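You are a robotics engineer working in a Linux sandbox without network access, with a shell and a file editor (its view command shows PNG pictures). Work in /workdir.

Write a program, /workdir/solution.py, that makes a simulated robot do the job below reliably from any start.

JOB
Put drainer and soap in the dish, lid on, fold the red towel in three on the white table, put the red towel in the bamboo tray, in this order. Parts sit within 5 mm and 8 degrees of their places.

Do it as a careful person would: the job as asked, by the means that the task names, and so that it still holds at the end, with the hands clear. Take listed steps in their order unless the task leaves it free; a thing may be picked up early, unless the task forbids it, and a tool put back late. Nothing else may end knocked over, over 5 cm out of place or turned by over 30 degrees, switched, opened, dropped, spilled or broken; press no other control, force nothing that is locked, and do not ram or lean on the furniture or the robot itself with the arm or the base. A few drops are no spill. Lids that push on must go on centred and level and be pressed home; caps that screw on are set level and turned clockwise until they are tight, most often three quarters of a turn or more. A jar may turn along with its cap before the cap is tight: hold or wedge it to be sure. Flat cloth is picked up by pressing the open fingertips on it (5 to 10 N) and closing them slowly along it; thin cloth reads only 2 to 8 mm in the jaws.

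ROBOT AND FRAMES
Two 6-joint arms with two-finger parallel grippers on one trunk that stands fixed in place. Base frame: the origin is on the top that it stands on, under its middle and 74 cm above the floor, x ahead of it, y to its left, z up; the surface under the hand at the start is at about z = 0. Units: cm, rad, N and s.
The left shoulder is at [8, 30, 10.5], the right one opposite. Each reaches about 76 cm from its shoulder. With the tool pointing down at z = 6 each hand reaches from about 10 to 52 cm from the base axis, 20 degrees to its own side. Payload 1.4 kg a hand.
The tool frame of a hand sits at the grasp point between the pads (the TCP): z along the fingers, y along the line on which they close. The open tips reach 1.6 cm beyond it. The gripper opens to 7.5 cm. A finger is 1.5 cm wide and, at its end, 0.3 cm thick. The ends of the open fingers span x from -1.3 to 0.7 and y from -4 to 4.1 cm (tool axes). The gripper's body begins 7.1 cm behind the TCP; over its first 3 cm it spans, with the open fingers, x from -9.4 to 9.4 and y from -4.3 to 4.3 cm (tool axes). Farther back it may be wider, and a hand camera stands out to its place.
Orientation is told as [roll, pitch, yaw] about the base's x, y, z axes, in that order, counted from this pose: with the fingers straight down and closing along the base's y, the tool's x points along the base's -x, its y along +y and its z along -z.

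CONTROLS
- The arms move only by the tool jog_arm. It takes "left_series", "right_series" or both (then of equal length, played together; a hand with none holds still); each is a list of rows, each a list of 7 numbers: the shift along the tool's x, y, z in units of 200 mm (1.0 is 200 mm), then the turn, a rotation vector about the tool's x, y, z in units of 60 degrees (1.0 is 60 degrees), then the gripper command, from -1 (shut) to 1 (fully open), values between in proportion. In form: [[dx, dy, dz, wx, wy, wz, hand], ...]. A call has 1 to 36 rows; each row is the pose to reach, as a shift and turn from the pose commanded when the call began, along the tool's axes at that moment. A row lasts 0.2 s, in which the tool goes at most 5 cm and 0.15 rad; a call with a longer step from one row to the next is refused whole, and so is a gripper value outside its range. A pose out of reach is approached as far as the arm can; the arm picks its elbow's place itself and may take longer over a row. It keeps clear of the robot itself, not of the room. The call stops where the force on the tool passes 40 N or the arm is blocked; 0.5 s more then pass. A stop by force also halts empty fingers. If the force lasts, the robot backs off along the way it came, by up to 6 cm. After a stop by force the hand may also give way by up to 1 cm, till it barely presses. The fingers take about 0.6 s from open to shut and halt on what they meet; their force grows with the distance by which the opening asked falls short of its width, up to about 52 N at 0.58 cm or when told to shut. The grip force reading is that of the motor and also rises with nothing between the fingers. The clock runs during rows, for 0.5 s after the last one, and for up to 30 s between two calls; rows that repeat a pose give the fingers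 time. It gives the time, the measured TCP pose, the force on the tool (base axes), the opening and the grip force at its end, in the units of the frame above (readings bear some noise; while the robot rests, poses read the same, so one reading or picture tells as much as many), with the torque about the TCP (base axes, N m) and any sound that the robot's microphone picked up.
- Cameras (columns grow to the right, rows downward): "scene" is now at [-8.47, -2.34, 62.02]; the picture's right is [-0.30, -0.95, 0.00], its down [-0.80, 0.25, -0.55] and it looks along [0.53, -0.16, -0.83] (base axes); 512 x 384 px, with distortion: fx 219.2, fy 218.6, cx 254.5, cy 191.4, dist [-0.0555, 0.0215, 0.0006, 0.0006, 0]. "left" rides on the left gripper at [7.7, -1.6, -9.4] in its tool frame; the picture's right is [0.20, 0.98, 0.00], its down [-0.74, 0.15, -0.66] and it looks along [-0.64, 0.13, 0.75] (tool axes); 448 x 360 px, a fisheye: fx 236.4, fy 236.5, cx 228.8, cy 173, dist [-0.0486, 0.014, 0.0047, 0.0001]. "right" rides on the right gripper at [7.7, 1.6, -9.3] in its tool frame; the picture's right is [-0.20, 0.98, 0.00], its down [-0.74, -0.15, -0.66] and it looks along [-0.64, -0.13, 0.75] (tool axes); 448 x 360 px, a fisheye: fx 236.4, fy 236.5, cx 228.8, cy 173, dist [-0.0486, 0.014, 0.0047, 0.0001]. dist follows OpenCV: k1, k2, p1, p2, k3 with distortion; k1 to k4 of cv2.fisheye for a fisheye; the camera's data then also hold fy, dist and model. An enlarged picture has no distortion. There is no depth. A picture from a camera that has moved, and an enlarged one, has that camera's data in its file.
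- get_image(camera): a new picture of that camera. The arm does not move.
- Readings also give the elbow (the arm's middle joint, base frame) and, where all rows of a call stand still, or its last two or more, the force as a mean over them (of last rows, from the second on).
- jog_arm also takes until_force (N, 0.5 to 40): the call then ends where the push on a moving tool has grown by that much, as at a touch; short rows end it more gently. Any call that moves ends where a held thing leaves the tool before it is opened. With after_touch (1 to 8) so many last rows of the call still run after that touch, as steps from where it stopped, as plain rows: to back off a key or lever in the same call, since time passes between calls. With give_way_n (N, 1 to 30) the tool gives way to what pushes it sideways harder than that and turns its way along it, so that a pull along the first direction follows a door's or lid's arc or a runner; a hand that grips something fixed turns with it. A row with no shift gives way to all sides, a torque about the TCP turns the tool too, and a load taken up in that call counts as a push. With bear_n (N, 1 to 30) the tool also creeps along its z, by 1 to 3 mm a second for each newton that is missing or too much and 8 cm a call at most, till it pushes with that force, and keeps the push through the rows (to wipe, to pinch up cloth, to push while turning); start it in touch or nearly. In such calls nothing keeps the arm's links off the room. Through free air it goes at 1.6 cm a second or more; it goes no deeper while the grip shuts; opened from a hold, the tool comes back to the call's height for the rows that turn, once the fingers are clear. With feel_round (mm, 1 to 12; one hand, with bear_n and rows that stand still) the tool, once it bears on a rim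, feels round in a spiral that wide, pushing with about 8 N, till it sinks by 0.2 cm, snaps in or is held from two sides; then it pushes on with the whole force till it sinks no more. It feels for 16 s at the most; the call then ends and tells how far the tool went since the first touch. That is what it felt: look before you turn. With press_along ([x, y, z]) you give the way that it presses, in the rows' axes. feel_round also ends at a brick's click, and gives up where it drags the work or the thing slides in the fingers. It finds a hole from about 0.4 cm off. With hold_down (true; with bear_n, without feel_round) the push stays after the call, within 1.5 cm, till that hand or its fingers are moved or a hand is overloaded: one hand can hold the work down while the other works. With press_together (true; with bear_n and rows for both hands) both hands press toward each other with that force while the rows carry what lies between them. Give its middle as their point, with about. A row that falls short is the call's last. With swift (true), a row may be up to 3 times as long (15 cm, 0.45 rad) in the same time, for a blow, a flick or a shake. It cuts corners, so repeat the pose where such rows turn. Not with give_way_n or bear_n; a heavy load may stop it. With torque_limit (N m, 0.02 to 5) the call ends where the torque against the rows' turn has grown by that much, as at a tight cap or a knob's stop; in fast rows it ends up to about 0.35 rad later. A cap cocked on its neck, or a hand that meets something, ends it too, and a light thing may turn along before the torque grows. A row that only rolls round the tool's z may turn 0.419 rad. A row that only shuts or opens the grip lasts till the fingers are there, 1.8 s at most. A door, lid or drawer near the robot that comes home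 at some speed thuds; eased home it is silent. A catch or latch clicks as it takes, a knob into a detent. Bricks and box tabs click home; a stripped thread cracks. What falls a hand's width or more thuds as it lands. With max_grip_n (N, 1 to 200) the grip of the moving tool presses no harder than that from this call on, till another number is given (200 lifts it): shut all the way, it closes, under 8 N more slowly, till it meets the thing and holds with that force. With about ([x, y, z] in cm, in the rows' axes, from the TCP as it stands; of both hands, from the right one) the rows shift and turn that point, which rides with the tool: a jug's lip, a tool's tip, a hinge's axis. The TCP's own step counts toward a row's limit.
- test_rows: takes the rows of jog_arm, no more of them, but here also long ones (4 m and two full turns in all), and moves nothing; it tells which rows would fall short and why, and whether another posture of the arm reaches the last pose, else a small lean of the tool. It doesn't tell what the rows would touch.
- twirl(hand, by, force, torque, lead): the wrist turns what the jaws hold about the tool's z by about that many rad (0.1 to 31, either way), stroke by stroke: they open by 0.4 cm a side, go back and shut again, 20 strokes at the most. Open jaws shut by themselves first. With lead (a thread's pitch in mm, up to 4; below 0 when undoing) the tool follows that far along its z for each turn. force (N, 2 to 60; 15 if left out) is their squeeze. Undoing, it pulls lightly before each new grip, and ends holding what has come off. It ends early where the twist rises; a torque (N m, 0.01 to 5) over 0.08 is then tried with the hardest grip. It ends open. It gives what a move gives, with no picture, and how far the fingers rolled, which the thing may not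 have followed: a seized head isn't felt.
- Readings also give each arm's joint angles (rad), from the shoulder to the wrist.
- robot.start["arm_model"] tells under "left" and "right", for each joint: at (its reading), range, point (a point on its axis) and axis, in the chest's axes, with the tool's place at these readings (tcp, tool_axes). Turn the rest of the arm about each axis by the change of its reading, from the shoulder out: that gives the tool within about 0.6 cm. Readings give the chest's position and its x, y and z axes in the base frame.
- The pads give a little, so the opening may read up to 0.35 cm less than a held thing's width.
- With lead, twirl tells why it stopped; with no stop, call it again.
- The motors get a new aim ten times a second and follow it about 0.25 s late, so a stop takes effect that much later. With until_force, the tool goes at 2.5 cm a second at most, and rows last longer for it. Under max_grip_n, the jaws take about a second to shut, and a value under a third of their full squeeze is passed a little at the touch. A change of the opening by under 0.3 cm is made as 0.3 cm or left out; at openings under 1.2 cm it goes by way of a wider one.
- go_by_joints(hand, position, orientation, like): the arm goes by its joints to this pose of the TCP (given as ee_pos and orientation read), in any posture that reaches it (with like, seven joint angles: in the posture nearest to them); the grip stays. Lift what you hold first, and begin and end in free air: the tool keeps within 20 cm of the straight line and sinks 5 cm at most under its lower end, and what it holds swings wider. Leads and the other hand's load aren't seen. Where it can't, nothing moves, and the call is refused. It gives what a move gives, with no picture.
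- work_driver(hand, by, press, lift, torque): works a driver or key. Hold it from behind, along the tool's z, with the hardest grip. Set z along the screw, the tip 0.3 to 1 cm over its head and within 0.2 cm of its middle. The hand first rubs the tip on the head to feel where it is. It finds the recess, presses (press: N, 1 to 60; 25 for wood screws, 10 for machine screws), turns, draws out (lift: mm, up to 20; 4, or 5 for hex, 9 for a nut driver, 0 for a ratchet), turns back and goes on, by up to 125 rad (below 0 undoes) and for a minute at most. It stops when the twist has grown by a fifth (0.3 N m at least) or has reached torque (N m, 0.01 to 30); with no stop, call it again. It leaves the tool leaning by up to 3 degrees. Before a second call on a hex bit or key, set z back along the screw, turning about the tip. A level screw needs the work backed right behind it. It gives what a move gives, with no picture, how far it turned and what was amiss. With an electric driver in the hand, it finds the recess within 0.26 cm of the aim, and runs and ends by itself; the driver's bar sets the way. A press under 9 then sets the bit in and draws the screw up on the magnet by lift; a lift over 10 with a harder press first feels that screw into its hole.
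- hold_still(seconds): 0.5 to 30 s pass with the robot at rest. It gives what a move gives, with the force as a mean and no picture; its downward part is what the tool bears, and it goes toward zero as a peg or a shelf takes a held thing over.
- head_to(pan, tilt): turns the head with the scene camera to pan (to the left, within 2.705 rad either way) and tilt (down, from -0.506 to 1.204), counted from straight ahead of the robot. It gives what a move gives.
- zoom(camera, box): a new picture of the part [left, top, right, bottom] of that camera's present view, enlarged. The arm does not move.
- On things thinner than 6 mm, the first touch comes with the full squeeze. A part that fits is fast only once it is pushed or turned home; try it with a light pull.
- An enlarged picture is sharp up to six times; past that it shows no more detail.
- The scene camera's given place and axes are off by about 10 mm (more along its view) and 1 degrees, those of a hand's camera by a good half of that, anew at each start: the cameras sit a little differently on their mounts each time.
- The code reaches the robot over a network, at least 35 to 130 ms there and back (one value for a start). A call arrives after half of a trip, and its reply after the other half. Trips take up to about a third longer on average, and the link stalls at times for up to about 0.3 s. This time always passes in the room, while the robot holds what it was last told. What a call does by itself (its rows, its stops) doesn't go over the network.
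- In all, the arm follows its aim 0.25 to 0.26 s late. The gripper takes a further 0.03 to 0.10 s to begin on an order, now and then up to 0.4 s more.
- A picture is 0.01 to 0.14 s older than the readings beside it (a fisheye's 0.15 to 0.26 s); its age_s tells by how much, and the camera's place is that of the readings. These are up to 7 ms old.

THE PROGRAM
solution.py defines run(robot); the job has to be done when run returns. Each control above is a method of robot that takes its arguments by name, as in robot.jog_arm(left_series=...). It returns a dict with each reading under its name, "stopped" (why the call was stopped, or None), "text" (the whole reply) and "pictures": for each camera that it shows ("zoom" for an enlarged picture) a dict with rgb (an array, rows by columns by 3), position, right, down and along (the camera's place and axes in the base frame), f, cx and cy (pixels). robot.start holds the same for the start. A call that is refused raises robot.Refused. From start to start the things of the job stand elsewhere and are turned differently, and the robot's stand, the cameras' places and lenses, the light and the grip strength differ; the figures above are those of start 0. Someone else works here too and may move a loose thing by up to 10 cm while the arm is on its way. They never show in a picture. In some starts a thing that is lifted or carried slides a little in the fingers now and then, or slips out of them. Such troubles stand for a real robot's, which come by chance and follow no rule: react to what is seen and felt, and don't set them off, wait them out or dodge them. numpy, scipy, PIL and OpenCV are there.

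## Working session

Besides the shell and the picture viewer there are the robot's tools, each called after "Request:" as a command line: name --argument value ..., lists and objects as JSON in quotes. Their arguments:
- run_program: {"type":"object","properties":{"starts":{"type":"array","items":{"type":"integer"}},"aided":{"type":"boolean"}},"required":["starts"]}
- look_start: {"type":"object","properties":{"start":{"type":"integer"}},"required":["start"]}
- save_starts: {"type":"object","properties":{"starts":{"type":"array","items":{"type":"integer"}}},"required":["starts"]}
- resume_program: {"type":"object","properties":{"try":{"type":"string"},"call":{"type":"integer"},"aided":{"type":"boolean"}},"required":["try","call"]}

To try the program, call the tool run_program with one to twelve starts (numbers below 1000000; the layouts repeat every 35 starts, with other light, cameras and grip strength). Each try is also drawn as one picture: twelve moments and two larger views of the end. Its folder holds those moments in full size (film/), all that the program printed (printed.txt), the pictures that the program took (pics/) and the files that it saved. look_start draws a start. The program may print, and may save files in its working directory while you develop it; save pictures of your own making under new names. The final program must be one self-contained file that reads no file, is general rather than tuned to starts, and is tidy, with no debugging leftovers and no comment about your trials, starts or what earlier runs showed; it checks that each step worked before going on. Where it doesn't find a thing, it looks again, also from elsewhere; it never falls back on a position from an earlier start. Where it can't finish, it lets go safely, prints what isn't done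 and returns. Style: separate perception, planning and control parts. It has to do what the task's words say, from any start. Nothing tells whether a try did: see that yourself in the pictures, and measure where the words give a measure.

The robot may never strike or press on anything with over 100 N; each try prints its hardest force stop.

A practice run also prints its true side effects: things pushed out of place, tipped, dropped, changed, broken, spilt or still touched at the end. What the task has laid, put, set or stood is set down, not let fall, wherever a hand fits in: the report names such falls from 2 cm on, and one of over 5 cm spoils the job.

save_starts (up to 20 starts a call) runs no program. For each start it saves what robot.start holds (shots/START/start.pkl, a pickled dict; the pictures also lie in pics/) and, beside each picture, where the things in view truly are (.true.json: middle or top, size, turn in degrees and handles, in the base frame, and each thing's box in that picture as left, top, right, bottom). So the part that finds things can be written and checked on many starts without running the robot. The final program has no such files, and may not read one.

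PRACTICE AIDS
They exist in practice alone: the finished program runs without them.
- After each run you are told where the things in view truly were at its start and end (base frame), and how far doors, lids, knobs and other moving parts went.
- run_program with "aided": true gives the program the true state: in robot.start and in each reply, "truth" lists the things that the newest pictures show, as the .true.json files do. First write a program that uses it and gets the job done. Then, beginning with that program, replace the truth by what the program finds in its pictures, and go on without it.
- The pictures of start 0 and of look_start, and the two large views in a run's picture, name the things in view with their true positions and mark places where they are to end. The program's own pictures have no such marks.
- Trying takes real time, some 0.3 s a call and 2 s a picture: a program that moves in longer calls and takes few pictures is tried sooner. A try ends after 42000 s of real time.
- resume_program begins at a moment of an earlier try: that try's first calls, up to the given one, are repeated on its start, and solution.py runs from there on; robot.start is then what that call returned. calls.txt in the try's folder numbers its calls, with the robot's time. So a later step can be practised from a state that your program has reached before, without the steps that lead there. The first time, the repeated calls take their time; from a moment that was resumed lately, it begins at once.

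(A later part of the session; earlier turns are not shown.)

View /workdir/dev/sheet0.png

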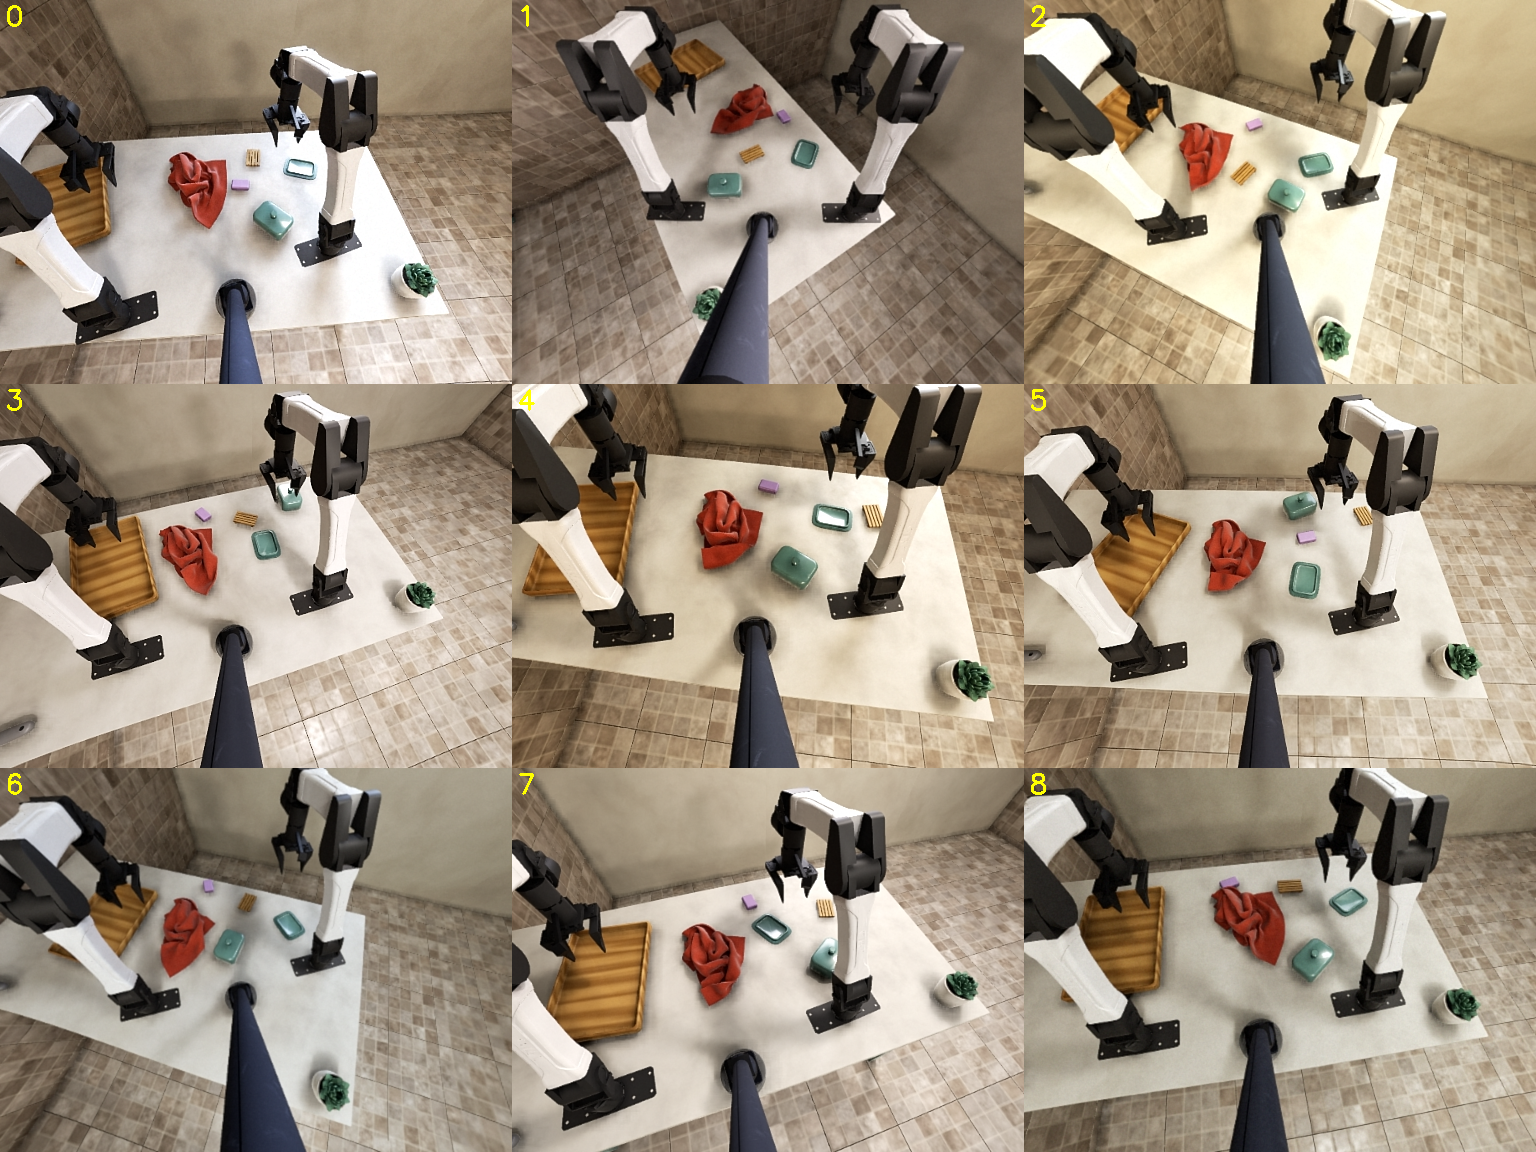

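View /workdir/dev/sheet1.png

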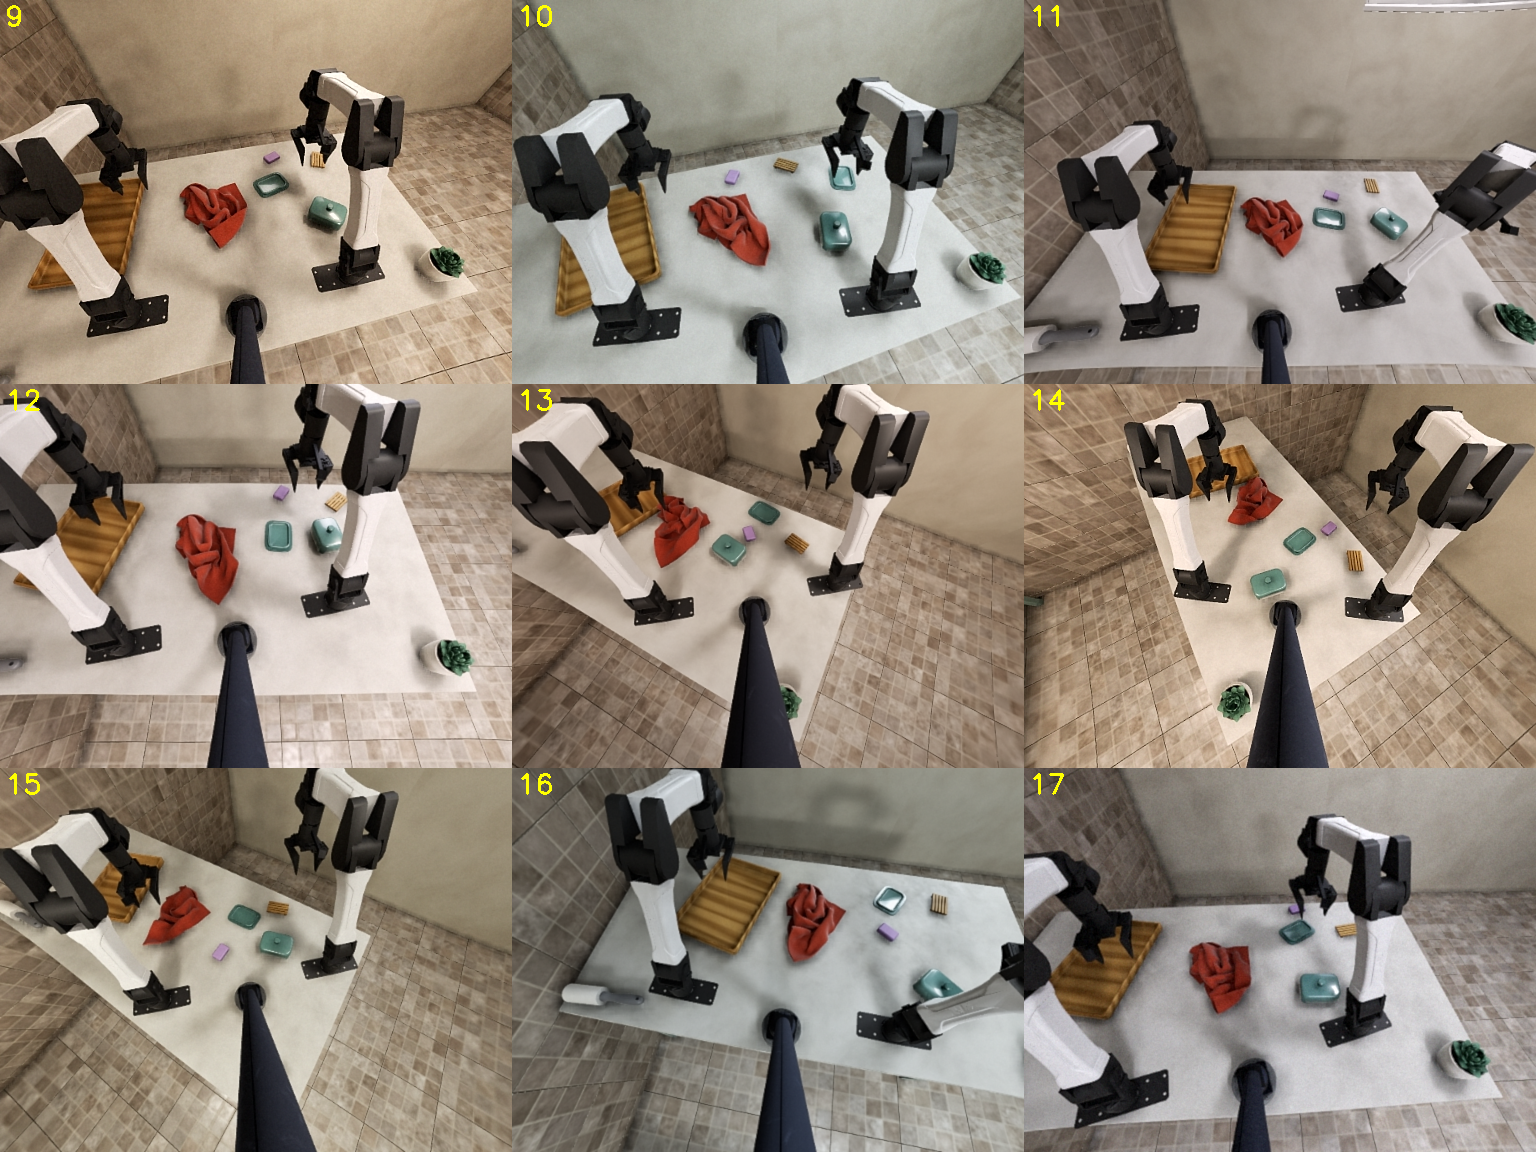

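View /workdir/dev/sheet2.png

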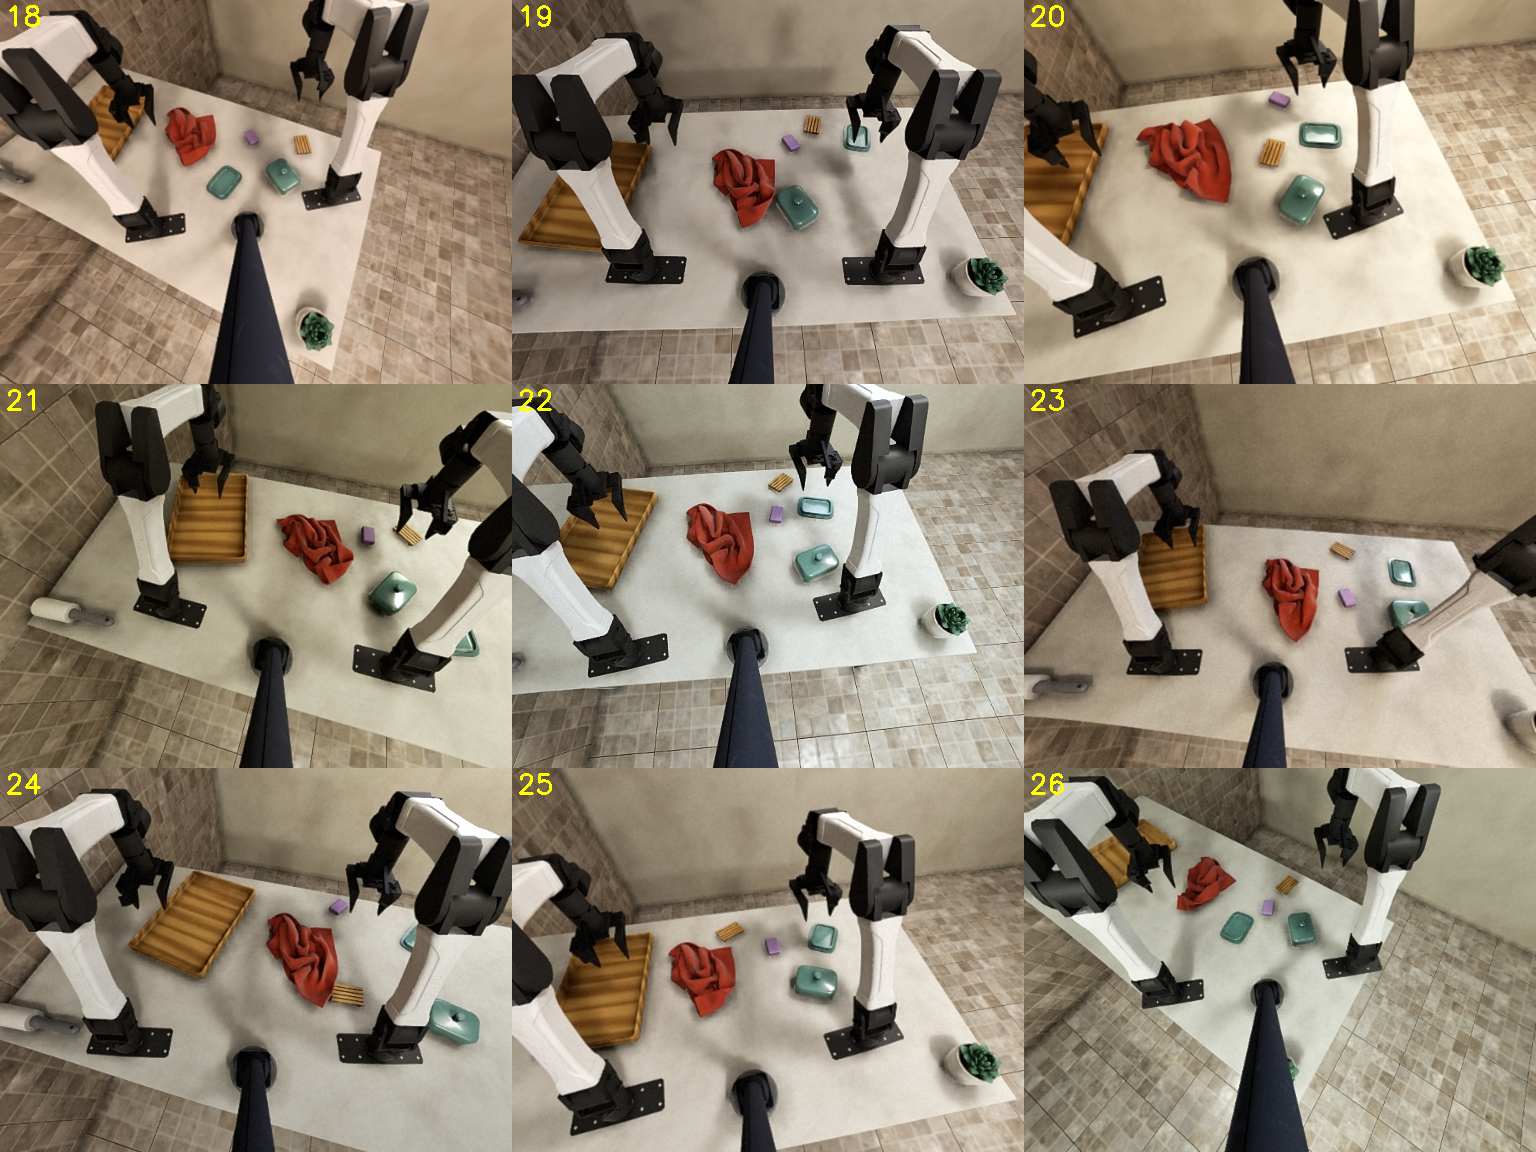

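View /workdir/dev/sheet3.png

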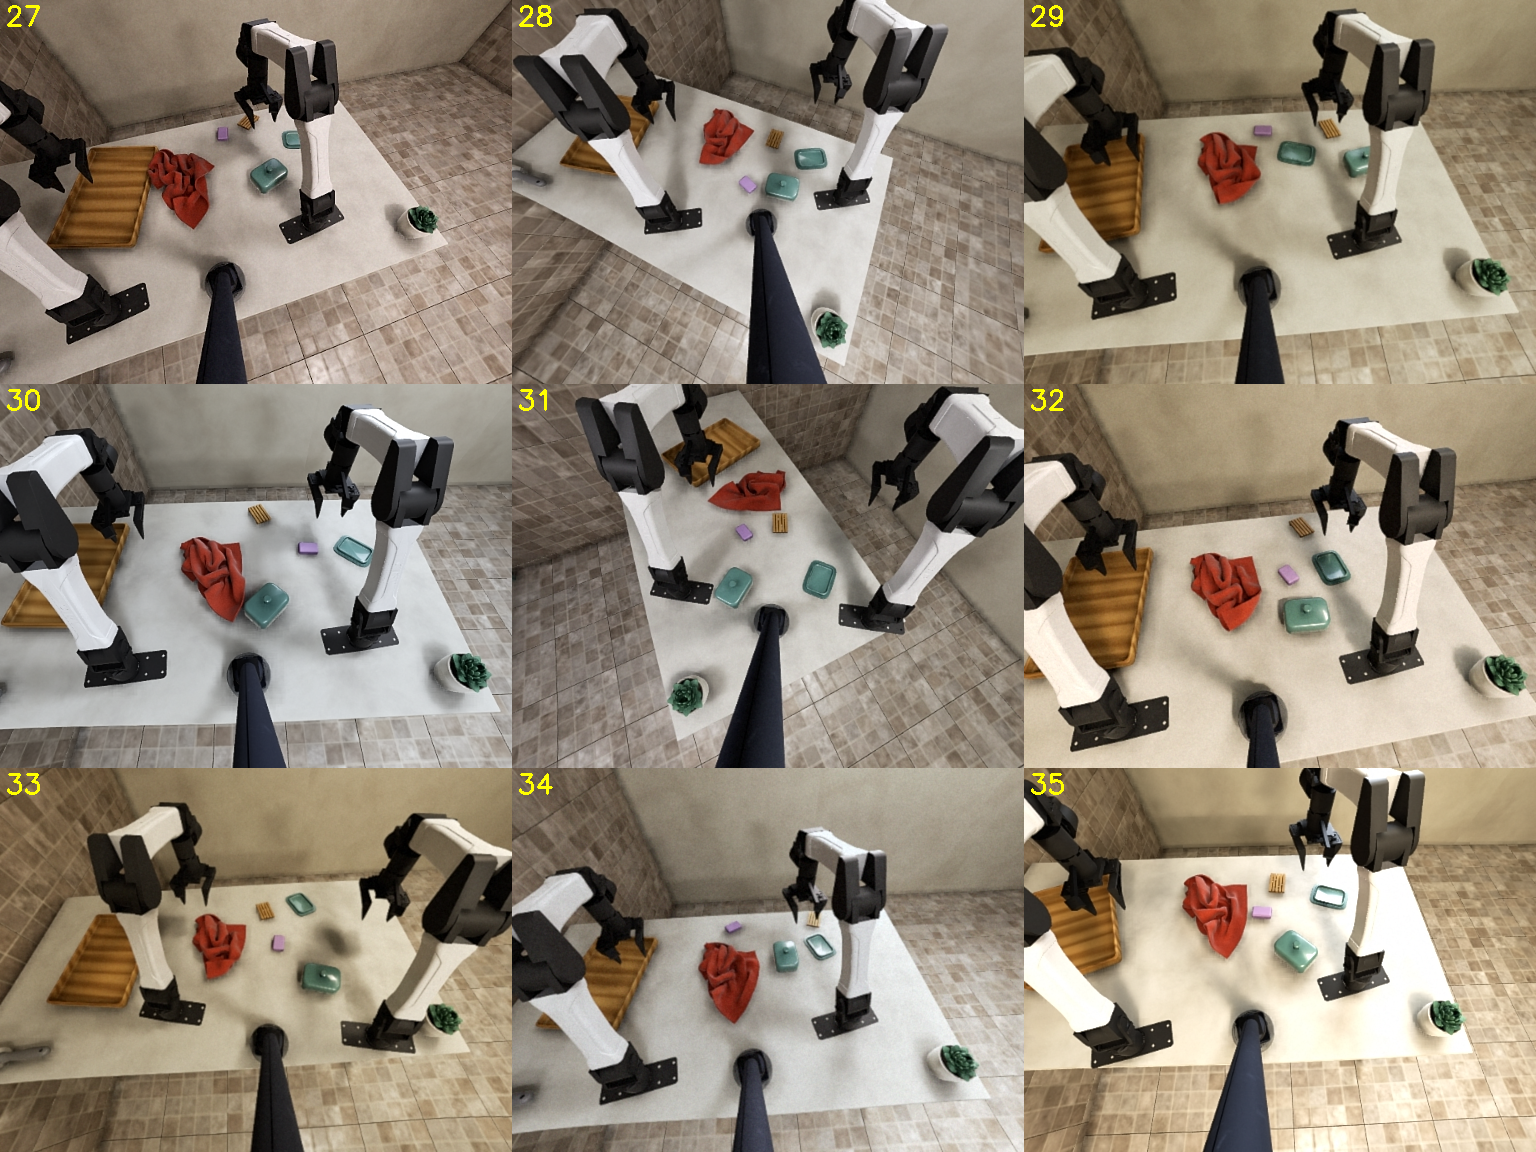

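```bash
cd /workdir; cat > solution.py <<'E'
import numpy as np, time, os, cv2, json
def run(robot):
    print(os.getcwd(), [m for m in dir(robot) if not m.startswith('_')])
    print(json.dumps(robot.start['truth']))
    for t in robot.start['truth']:
        if 'box' in t and 'tray' not in t['name']:
            l,tp,r,b=t['box']; cx=(l+r)/2; cy=(tp+b)/2
            w=max(r-l,(b-tp)*4/3,80)*1.1
            t0=time.time()
            z=robot.zoom(camera='scene',box=[cx-w/2,cy-w*3/8,cx+w/2,cy+w*3/8])
            print(t['name'],time.time()-t0,z['text'],{k:(v if k!='rgb' else v.shape) for k,v in z['pictures']['zoom'].items()}, list(z.keys()))
    t0=time.time()
    r=robot.jog_arm(right_series=[[0,0,-0.1*(i+1),0,0,0,1] for i in range(4)])
    print(time.time()-t0,r['text'],list(r['pictures'].keys()),list(r.keys()))
    t0=time.time()
    r=robot.get_image(camera='right')
    print(time.time()-t0,r['text'],list(r['pictures'].keys()))
    t0=time.time()
    r=robot.zoom(camera='right',box=[100,0,324,180])
    print(time.time()-t0,r['text'],{k:(v if k!='rgb' else v.shape) for k,v in r['pictures']['zoom'].items()})
    t0=time.time()
    r=robot.test_rows(right_series=[[-2,0,0,0,0,0,1]])
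    print(time.time()-t0,r)
    t0=time.time()
    r=robot.hold_still(seconds=5)
    print(time.time()-t0,r['text'])
    t0=time.time()
    r=robot.head_to(pan=0,tilt=1.0)
    print(time.time()-t0,r['text'],{k:(v if k!='rgb' else v.shape) for k,v in r['pictures'].get('scene',{}).items()})
E
```

```text
(no output)
```

Request:
run_program --starts '[0]' --aided true

```text
start 0: the program ran to its end; ended at 8 s after 6 calls; force stops 0; side effects: none; picture: runs/004_start0/film.png
truly, at the start (base frame, cm): teal soap dish middle [36.2, -34.8, 0.7], turned 57.0 degrees; slatted soap drainer middle [46.4, -19.6, 0.7], turned 160.0 degrees; purple soap bar middle [35.4, -11.2, 1.0], turned -110.0 degrees; teal china lid middle [18.6, -16.9, 3.2], turned -149.0 degrees; red towel middle [43.0, 4.0, 1.8], its own corners [[56.0, 10.4, 0.3], [40.1, 10.7, 0.3], [22.4, 2.6, 0.5], [48.8, -9.4, 0.3]], 33% lying open; white table top [31.8, 7.7, 0.0], turned 76.0 degrees; bamboo tray inside top [47.2, 46.7, 0.6], turned 97.0 degrees; bamboo tray middle [47.2, 46.7, 1.4], turned 97.0 degrees
truly, at the end (base frame, cm): teal soap dish middle [36.2, -34.8, 0.7], turned 57.0 degrees; slatted soap drainer middle [46.4, -19.6, 0.7], turned 160.0 degrees; purple soap bar middle [35.4, -11.2, 1.0], turned -110.0 degrees; teal china lid middle [18.6, -16.9, 3.2], turned -149.0 degrees; red towel middle [43.0, 4.0, 1.8], its own corners [[56.0, 10.4, 0.3], [40.1, 10.7, 0.3], [22.4, 2.6, 0.5], [48.8, -9.4, 0.3]], 33% lying open; white table top [31.8, 7.7, 0.0], turned 76.0 degrees; bamboo tray inside top [47.2, 46.7, 0.6], turned 97.0 degrees; bamboo tray middle [47.2, 46.7, 1.4], turned 97.0 degrees
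7], 'size': [8.4, 5.2, 1.3], 'yaw': 160.0, 'tilt': 0, 'foot_top_z': [0.0, 1.3]}, {'name': 'purple soap bar', 'centre': [35.4, -11.2, 1.0], 'size': [6.2, 4.0, 1.9], 'yaw': -110.0, 'tilt': 0, 'foot_top_z': [0.0, 1.9]}, {'name': 'teal china lid', 'centre': [18.6, -16.9, 3.2], 'size': [11.4, 8.2, 6.3], 'yaw': -149.0, 'tilt': 0, 'foot_top_z': [0.0, 6.3]}, {'name': 'red towel', 'centre': [43.0, 4.0, 1.8], 'corners': [[26.3, 5.7, 1.8], [22.4, 2.6, 0.5], [48.8, -9.4, 0.3], [56.0, 10.4, 0.3]], 'top_z': 5.8, 'own_corners': [[56.0, 10.4, 0.3], [40.1, 10.7, 0.3], [22.4, 2.6, 0.5], [48.8, -9.4, 0.3]], 'lies_open': 0.33}, {'name': 'white table', 'top': [31.8, 7.7, 0.0], 'size': [138.0, 70.0], 'yaw': 76.0}, {'name': 'bamboo tray inside', 'top': [47.2, 46.7, 0.6], 'size': [23.0, 35.0], 'yaw': 97.0}, {'name': 'bamboo tray', 'centre': [47.2, 46.7, 1.4], 'size': [25.0, 37.0, 2.8], 'yaw': 97.0, 'tilt': 0, 'foot_top_z': [0.0, 2.8]}], 'pictures': {}}
4.117452144622803 time: 6.9
left_ee_pos: [39.71, 29.39, 12.73]
left_orientation: [-0.01, 0.012, 0.003]
left_wrist_force: [0.7, 0.2, 0.5]
left_mean force: [-0.02, 0.02, -0.09]
left_ft_torque: [0.0, 0.04, 0.01]
left_width: 7.5
left_gripper_force: 0.1
left_joint angles: [0.01, 0.442, 0.0, 1.276, 1.436, 1.56, 0.014]
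left_elbow: [19.29, 29.9, 34.4]
right_ee_pos: [39.47, -29.43, 14.54]
right_orientation: [0.012, 0.024, 0.0]
right_wrist_force: [-1.8, -0.1, -0.8]
right_mean force: [-1.79, 0.27, -1.12]
right_ft_torque: [0.01, -0.04, -0.06]
right_width: 7.5
right_gripper_force: 0.2
right_joint angles: [0.009, 0.454, 0.0, 1.189, 1.524, 1.559, 0.009]
right_elbow: [19.61, -29.9, 34.19]
chest position: [-0.01, -0.01, 10.48]
chest axes: [[1.0, 0.0, 0.0], [0.0, 1.0, 0.0], [0.0, 0.0, 1.0]]
head pan, tilt: [-0.302, 0.986]
1.190129280090332 time: 8.1
left_ee_pos: [39.71, 29.39, 12.73]
left_orientation: [-0.01, 0.012, 0.003]
left_wrist_force: [0.3, 1.1, 0.6]
left_ft_torque: [0.03, 0.03, 0.01]
left_width: 7.5
left_gripper_force: 0.0
left_joint angles: [0.01, 0.442, 0.0, 1.276, 1.436, 1.56, 0.014]
left_elbow: [19.29, 29.9, 34.4]
right_ee_pos: [39.47, -29.43, 14.54]
right_orientation: [0.012, 0.024, 0.0]
right_wrist_force: [-1.5, 1.6, -1.6]
right_ft_torque: [-0.01, -0.05, -0.01]
right_width: 7.5
right_gripper_force: 0.0
right_joint angles: [0.009, 0.454, 0.0, 1.189, 1.524, 1.559, 0.009]
right_elbow: [19.61, -29.9, 34.19]
chest position: [-0.01, -0.01, 10.48]
chest axes: [[1.0, 0.0, 0.0], [0.0, 1.0, 0.0], [0.0, 0.0, 1.0]]
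head pan, tilt: [-0.002, 1.0] {}
```

```bash
cd /workdir; ls -R runs/004_start0 | head -60; cat runs/004_start0/calls.txt; cut -c1-700 runs/004_start0/printed.txt | grep -v -E '^(left|right|chest|head)' | head -40
```

```text
runs/004_start0:
calls.txt
film
film.png
pics
printed.txt
solution.py

runs/004_start0/film:
00_0s.png
01_0s.png
02_0s.png
03_7s.png
04_7s.png
05_7s.png
06_7s.png
07_7s.png
08_7s.png
09_8s.png
10_8s.png
11_8s.png

runs/004_start0/pics:
000_left.json
000_left.png
000_right.json
000_right.png
000_scene.json
000_scene.png
002_right.json
002_right.png
003_zoom.json
003_zoom.png
1 1.0 s jog_arm
2 1.2 s get_image
3 1.3 s zoom
4 1.3 s test_rows
5 6.9 s hold_still
6 8.1 s head_to
/workdir/runs/004_start0 ['Refused', 'start']
[{"name": "teal soap dish", "centre": [36.2, -34.8, 0.7], "size": [12.4, 9.2, 1.3], "yaw": 57.0, "tilt": 0, "foot_top_z": [0.0, 1.3]}, {"name": "slatted soap drainer", "centre": [46.4, -19.6, 0.7], "size": [8.4, 5.2, 1.3], "yaw": 160.0, "tilt": 0, "foot_top_z": [0.0, 1.3]}, {"name": "purple soap bar", "centre": [35.4, -11.2, 1.0], "size": [6.2, 4.0, 1.9], "yaw": -110.0, "tilt": 0, "foot_top_z": [0.0, 1.9]}, {"name": "teal china lid", "centre": [18.6, -16.9, 3.2], "size": [11.4, 8.2, 6.3], "yaw": -149.0, "tilt": 0, "foot_top_z": [0.0, 6.3]}, {"name": "red towel", "centre": [43.0, 4.0, 1.8], "corners": [[26.3, 5.7, 1.8], [22.4, 2.6, 0.5], [48.8, -9.4, 0.3], [56.0, 10.4, 0.3]], "top_z": 5.8, "o
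0.9574480056762695 time: 1.0
0.7275018692016602 taken ['right']
0.44657444953918457 1.38 times; it has an f, cx and cy of its own {'position': array([ 32.07, -28.07,  23.99]), 'right': array([0.2032, 0.9791, 0.0081]), 'down': array([ 0.7545, -0.1618,  0.636 ]), 'along': array([ 0.624 , -0.1231, -0.7716]), 'f': 326.2, 'cx': 265.9, 'cy': 397.1, 'age_s': 0.215, 'rgb': (448, 448, 3)}
0.12460756301879883 {'stopped': None, 'text': 'right hand would fall short: row 1 (row 1: joint 4 at its end (1 is at the shoulder); short by 39.1 cm and 0.0 rad; no clear posture reaches the last pose from here)', 'right hand would fall short': 'row 1 (row 1: joint 4 at its end (1 is at the shoulder); short by 39.1 cm and 0.0 rad; no clear posture reaches the last pose from here)', 'truth': [{'name': 'teal soap dish', 'centre': [36.2, -34.8, 0.7], 'size': [12.4, 9.2, 1.3], 'yaw': 57.0, 'tilt': 0, 'foot_top_z': [0.0, 1.3]}, {'name': 'slatted soap drainer', 'centre': [46.4, -19.6, 0.7], 'size': [8.4, 5.2, 1.3], 'yaw': 160.0, 'tilt': 0, 'foot_top_z': [0.0, 1.3]}, {'name': 'purple soap bar', 'c
4.117452144622803 time: 6.9
1.190129280090332 time: 8.1
```

```bash
cd /workdir; cat > solution.py <<'E'
import numpy as np, time, os, cv2, json
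def proj(p,X):
    d=np.array(X)-p['position']; c=np.array([d@p['right'],d@p['down'],d@p['along']])
    uv,_=cv2.projectPoints(c[None],np.zeros(3),np.zeros(3),np.array([[p['f'],0,p['cx']],[0,p['fy'],p['cy']],[0,0,1]]),p['dist'])
    return uv.ravel()
def run(robot):
    p=robot.start['pictures']['scene']
    ts=[(t['name'],t['centre']) for t in robot.start['truth'] if 'centre' in t and 'tray' not in t['name']]+[('b',[6,-30,0]),('b',[6,30,0]),('p',[0,0,0])]
    for n,c in ts:
        cx,cy=proj(p,c)
        w=110 if len(n)<2 or 'towel' in n else 64
        t0=time.time()
        z=robot.zoom(camera='scene',box=[cx-w/2,cy-w/2,cx+w/2,cy+w/2])
        print(n,time.time()-t0,z['text'],{k:(v if k!='rgb' else v.shape) for k,v in z['pictures']['zoom'].items()}, list(z.keys()))
    for box in ([0,0,512,384],[100,100,400,300],[100,100,130,130],[100,100,300,150]):
        t0=time.time()
        z=robot.zoom(camera='scene',box=box)
        print(box,time.time()-t0,z['text'],{k:(v if k!='rgb' else v.shape) for k,v in z['pictures']['zoom'].items()})
E
```

```text
(no output)
```

Request:
run_program --starts '[0]' --aided true

```text
start 0: the program ran to its end; ended at 1 s after 12 calls; force stops 0; side effects: none; picture: runs/005_start0/film.png
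truly, at the start (base frame, cm): teal soap dish middle [36.2, -34.8, 0.7], turned 57.0 degrees; slatted soap drainer middle [46.4, -19.6, 0.7], turned 160.0 degrees; purple soap bar middle [35.4, -11.2, 1.0], turned -110.0 degrees; teal china lid middle [18.6, -16.9, 3.2], turned -149.0 degrees; red towel middle [43.0, 4.0, 1.8], its own corners [[56.0, 10.4, 0.3], [40.1, 10.7, 0.3], [22.4, 2.6, 0.5], [48.8, -9.4, 0.3]], 33% lying open; white table top [31.8, 7.7, 0.0], turned 76.0 degrees; bamboo tray inside top [47.2, 46.7, 0.6], turned 97.0 degrees; bamboo tray middle [47.2, 46.7, 1.4], turned 97.0 degrees
truly, at the end (base frame, cm): teal soap dish middle [36.2, -34.8, 0.7], turned 57.0 degrees; slatted soap drainer middle [46.4, -19.6, 0.7], turned 160.0 degrees; purple soap bar middle [35.4, -11.2, 1.0], turned -110.0 degrees; teal china lid middle [18.6, -16.9, 3.2], turned -149.0 degrees; red towel middle [43.0, 4.0, 1.8], its own corners [[56.0, 10.4, 0.3], [40.1, 10.7, 0.3], [22.4, 2.6, 0.5], [48.8, -9.4, 0.3]], 33% lying open; white table top [31.8, 7.7, 0.0], turned 76.0 degrees; bamboo tray inside top [47.2, 46.7, 0.6], turned 97.0 degrees; bamboo tray middle [47.2, 46.7, 1.4], turned 97.0 degrees
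-8.47, -2.34, 62.02]), 'right': array([-0.2969, -0.9549,  0.    ]), 'down': array([-0.7962,  0.2475, -0.5521]), 'along': array([ 0.5272, -0.1639, -0.8338]), 'f': 744.2, 'cx': -5.3, 'cy': 3.9, 'age_s': 0.044, 'rgb': (384, 512, 3)} ['stopped', 'text', '3.40 times; it has an f, cx and cy of its own', 'truth', 'pictures']
b 0.30092287063598633 3.32 times; it has an f, cx and cy of its own {'position': array([-8.47, -2.34, 62.02]), 'right': array([-0.2969, -0.9549,  0.    ]), 'down': array([-0.7962,  0.2475, -0.5521]), 'along': array([ 0.5272, -0.1639, -0.8338]), 'f': 727.4, 'cx': 729.2, 'cy': -221.5, 'age_s': 0.027, 'rgb': (384, 512, 3)} ['stopped', 'text', '3.32 times; it has an f, cx and cy of its own', 'truth', 'pictures']
p 0.3106701374053955 3.35 times; it has an f, cx and cy of its own {'position': array([-8.47, -2.34, 62.02]), 'right': array([-0.2969, -0.9549,  0.    ]), 'down': array([-0.7962,  0.2475, -0.5521]), 'along': array([ 0.5272, -0.1639, -0.8338]), 'f': 733.4, 'cx': 319.7, 'cy': -181.0, 'age_s': 0.021, 'rgb': (384, 512, 3)} ['stopped', 'text', '3.35 times; it has an f, cx and cy of its own', 'truth', 'pictures']
[0, 0, 512, 384] 0.33508872985839844 0.96 times; it has an f, cx and cy of its own {'position': array([-8.47, -2.34, 62.02]), 'right': array([-0.2969, -0.9549,  0.    ]), 'down': array([-0.7962,  0.2475, -0.5521]), 'along': array([ 0.5272, -0.1639, -0.8338]), 'f': 211.4, 'cx': 255.0, 'cy': 191.6, 'age_s': 0.038, 'rgb': (384, 512, 3)}
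[100, 100, 400, 300] 0.3479957580566406 1.66 times; it has an f, cx and cy of its own {'position': array([-8.47, -2.34, 62.02]), 'right': array([-0.2969, -0.9549,  0.    ]), 'down': array([-0.7962,  0.2475, -0.5521]), 'along': array([ 0.5272, -0.1639, -0.8338]), 'f': 363.1, 'cx': 264.1, 'cy': 177.3, 'age_s': 0.021, 'rgb': (384, 512, 3)}
[100, 100, 130, 130] 0.2939431667327881 12.13 times; it has an f, cx and cy of its own {'position': array([-8.47, -2.34, 62.02]), 'right': array([-0.2969, -0.9549,  0.    ]), 'down': array([-0.7962,  0.2475, -0.5521]), 'along': array([ 0.5272, -0.1639, -0.8338]), 'f': 2658.3, 'cx': 1993.6, 'cy': 1146.8, 'age_s': 0.038, 'rgb': (384, 512, 3)}
[100, 100, 300, 150] 0.3538541793823242 2.49 times; it has an f, cx and cy of its own {'position': array([-8.47, -2.34, 62.02]), 'right': array([-0.2969, -0.9549,  0.    ]), 'down': array([-0.7962,  0.2475, -0.5521]), 'along': array([ 0.5272, -0.1639, -0.8338]), 'f': 546.4, 'cx': 397.3, 'cy': 361.7, 'age_s': 0.021, 'rgb': (384, 512, 3)}
```

```bash
cd /workdir; cat > dev/tile.py <<'E'
import sys,cv2,numpy as np
def tile(ims,cols,w=None):
    if w: ims=[cv2.resize(i,(w,int(i.shape[0]*w/i.shape[1])),interpolation=cv2.INTER_AREA if w<i.shape[1] else cv2.INTER_CUBIC) for i in ims]
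    H=max(i.shape[0] for i in ims); W=max(i.shape[1] for i in ims)
    rows=(len(ims)+cols-1)//cols
    out=np.zeros((rows*H,cols*W,3),np.uint8)
    for k,i in enumerate(ims):
        out[k//cols*H:k//cols*H+i.shape[0],k%cols*W:k%cols*W+i.shape[1]]=i
    return out
if __name__=='__main__':
    cols=int(sys.argv[1]); w=int(sys.argv[2])
    ims=[]
    for f in sys.argv[3:]:
        i=cv2.imread(f); cv2.putText(i,f.split('/')[-1][:-4],(3,14),0,0.5,(0,0,0),3); cv2.putText(i,f.split('/')[-1][:-4],(3,14),0,0.5,(0,255,255),1); ims.append(i)
    cv2.imwrite('/workdir/dev/t.png',tile(ims,cols,w or None))
E
python3 dev/tile.py 3 0 runs/005_start0/pics/00[1-8]_zoom.png
```

```text
(no output)
```

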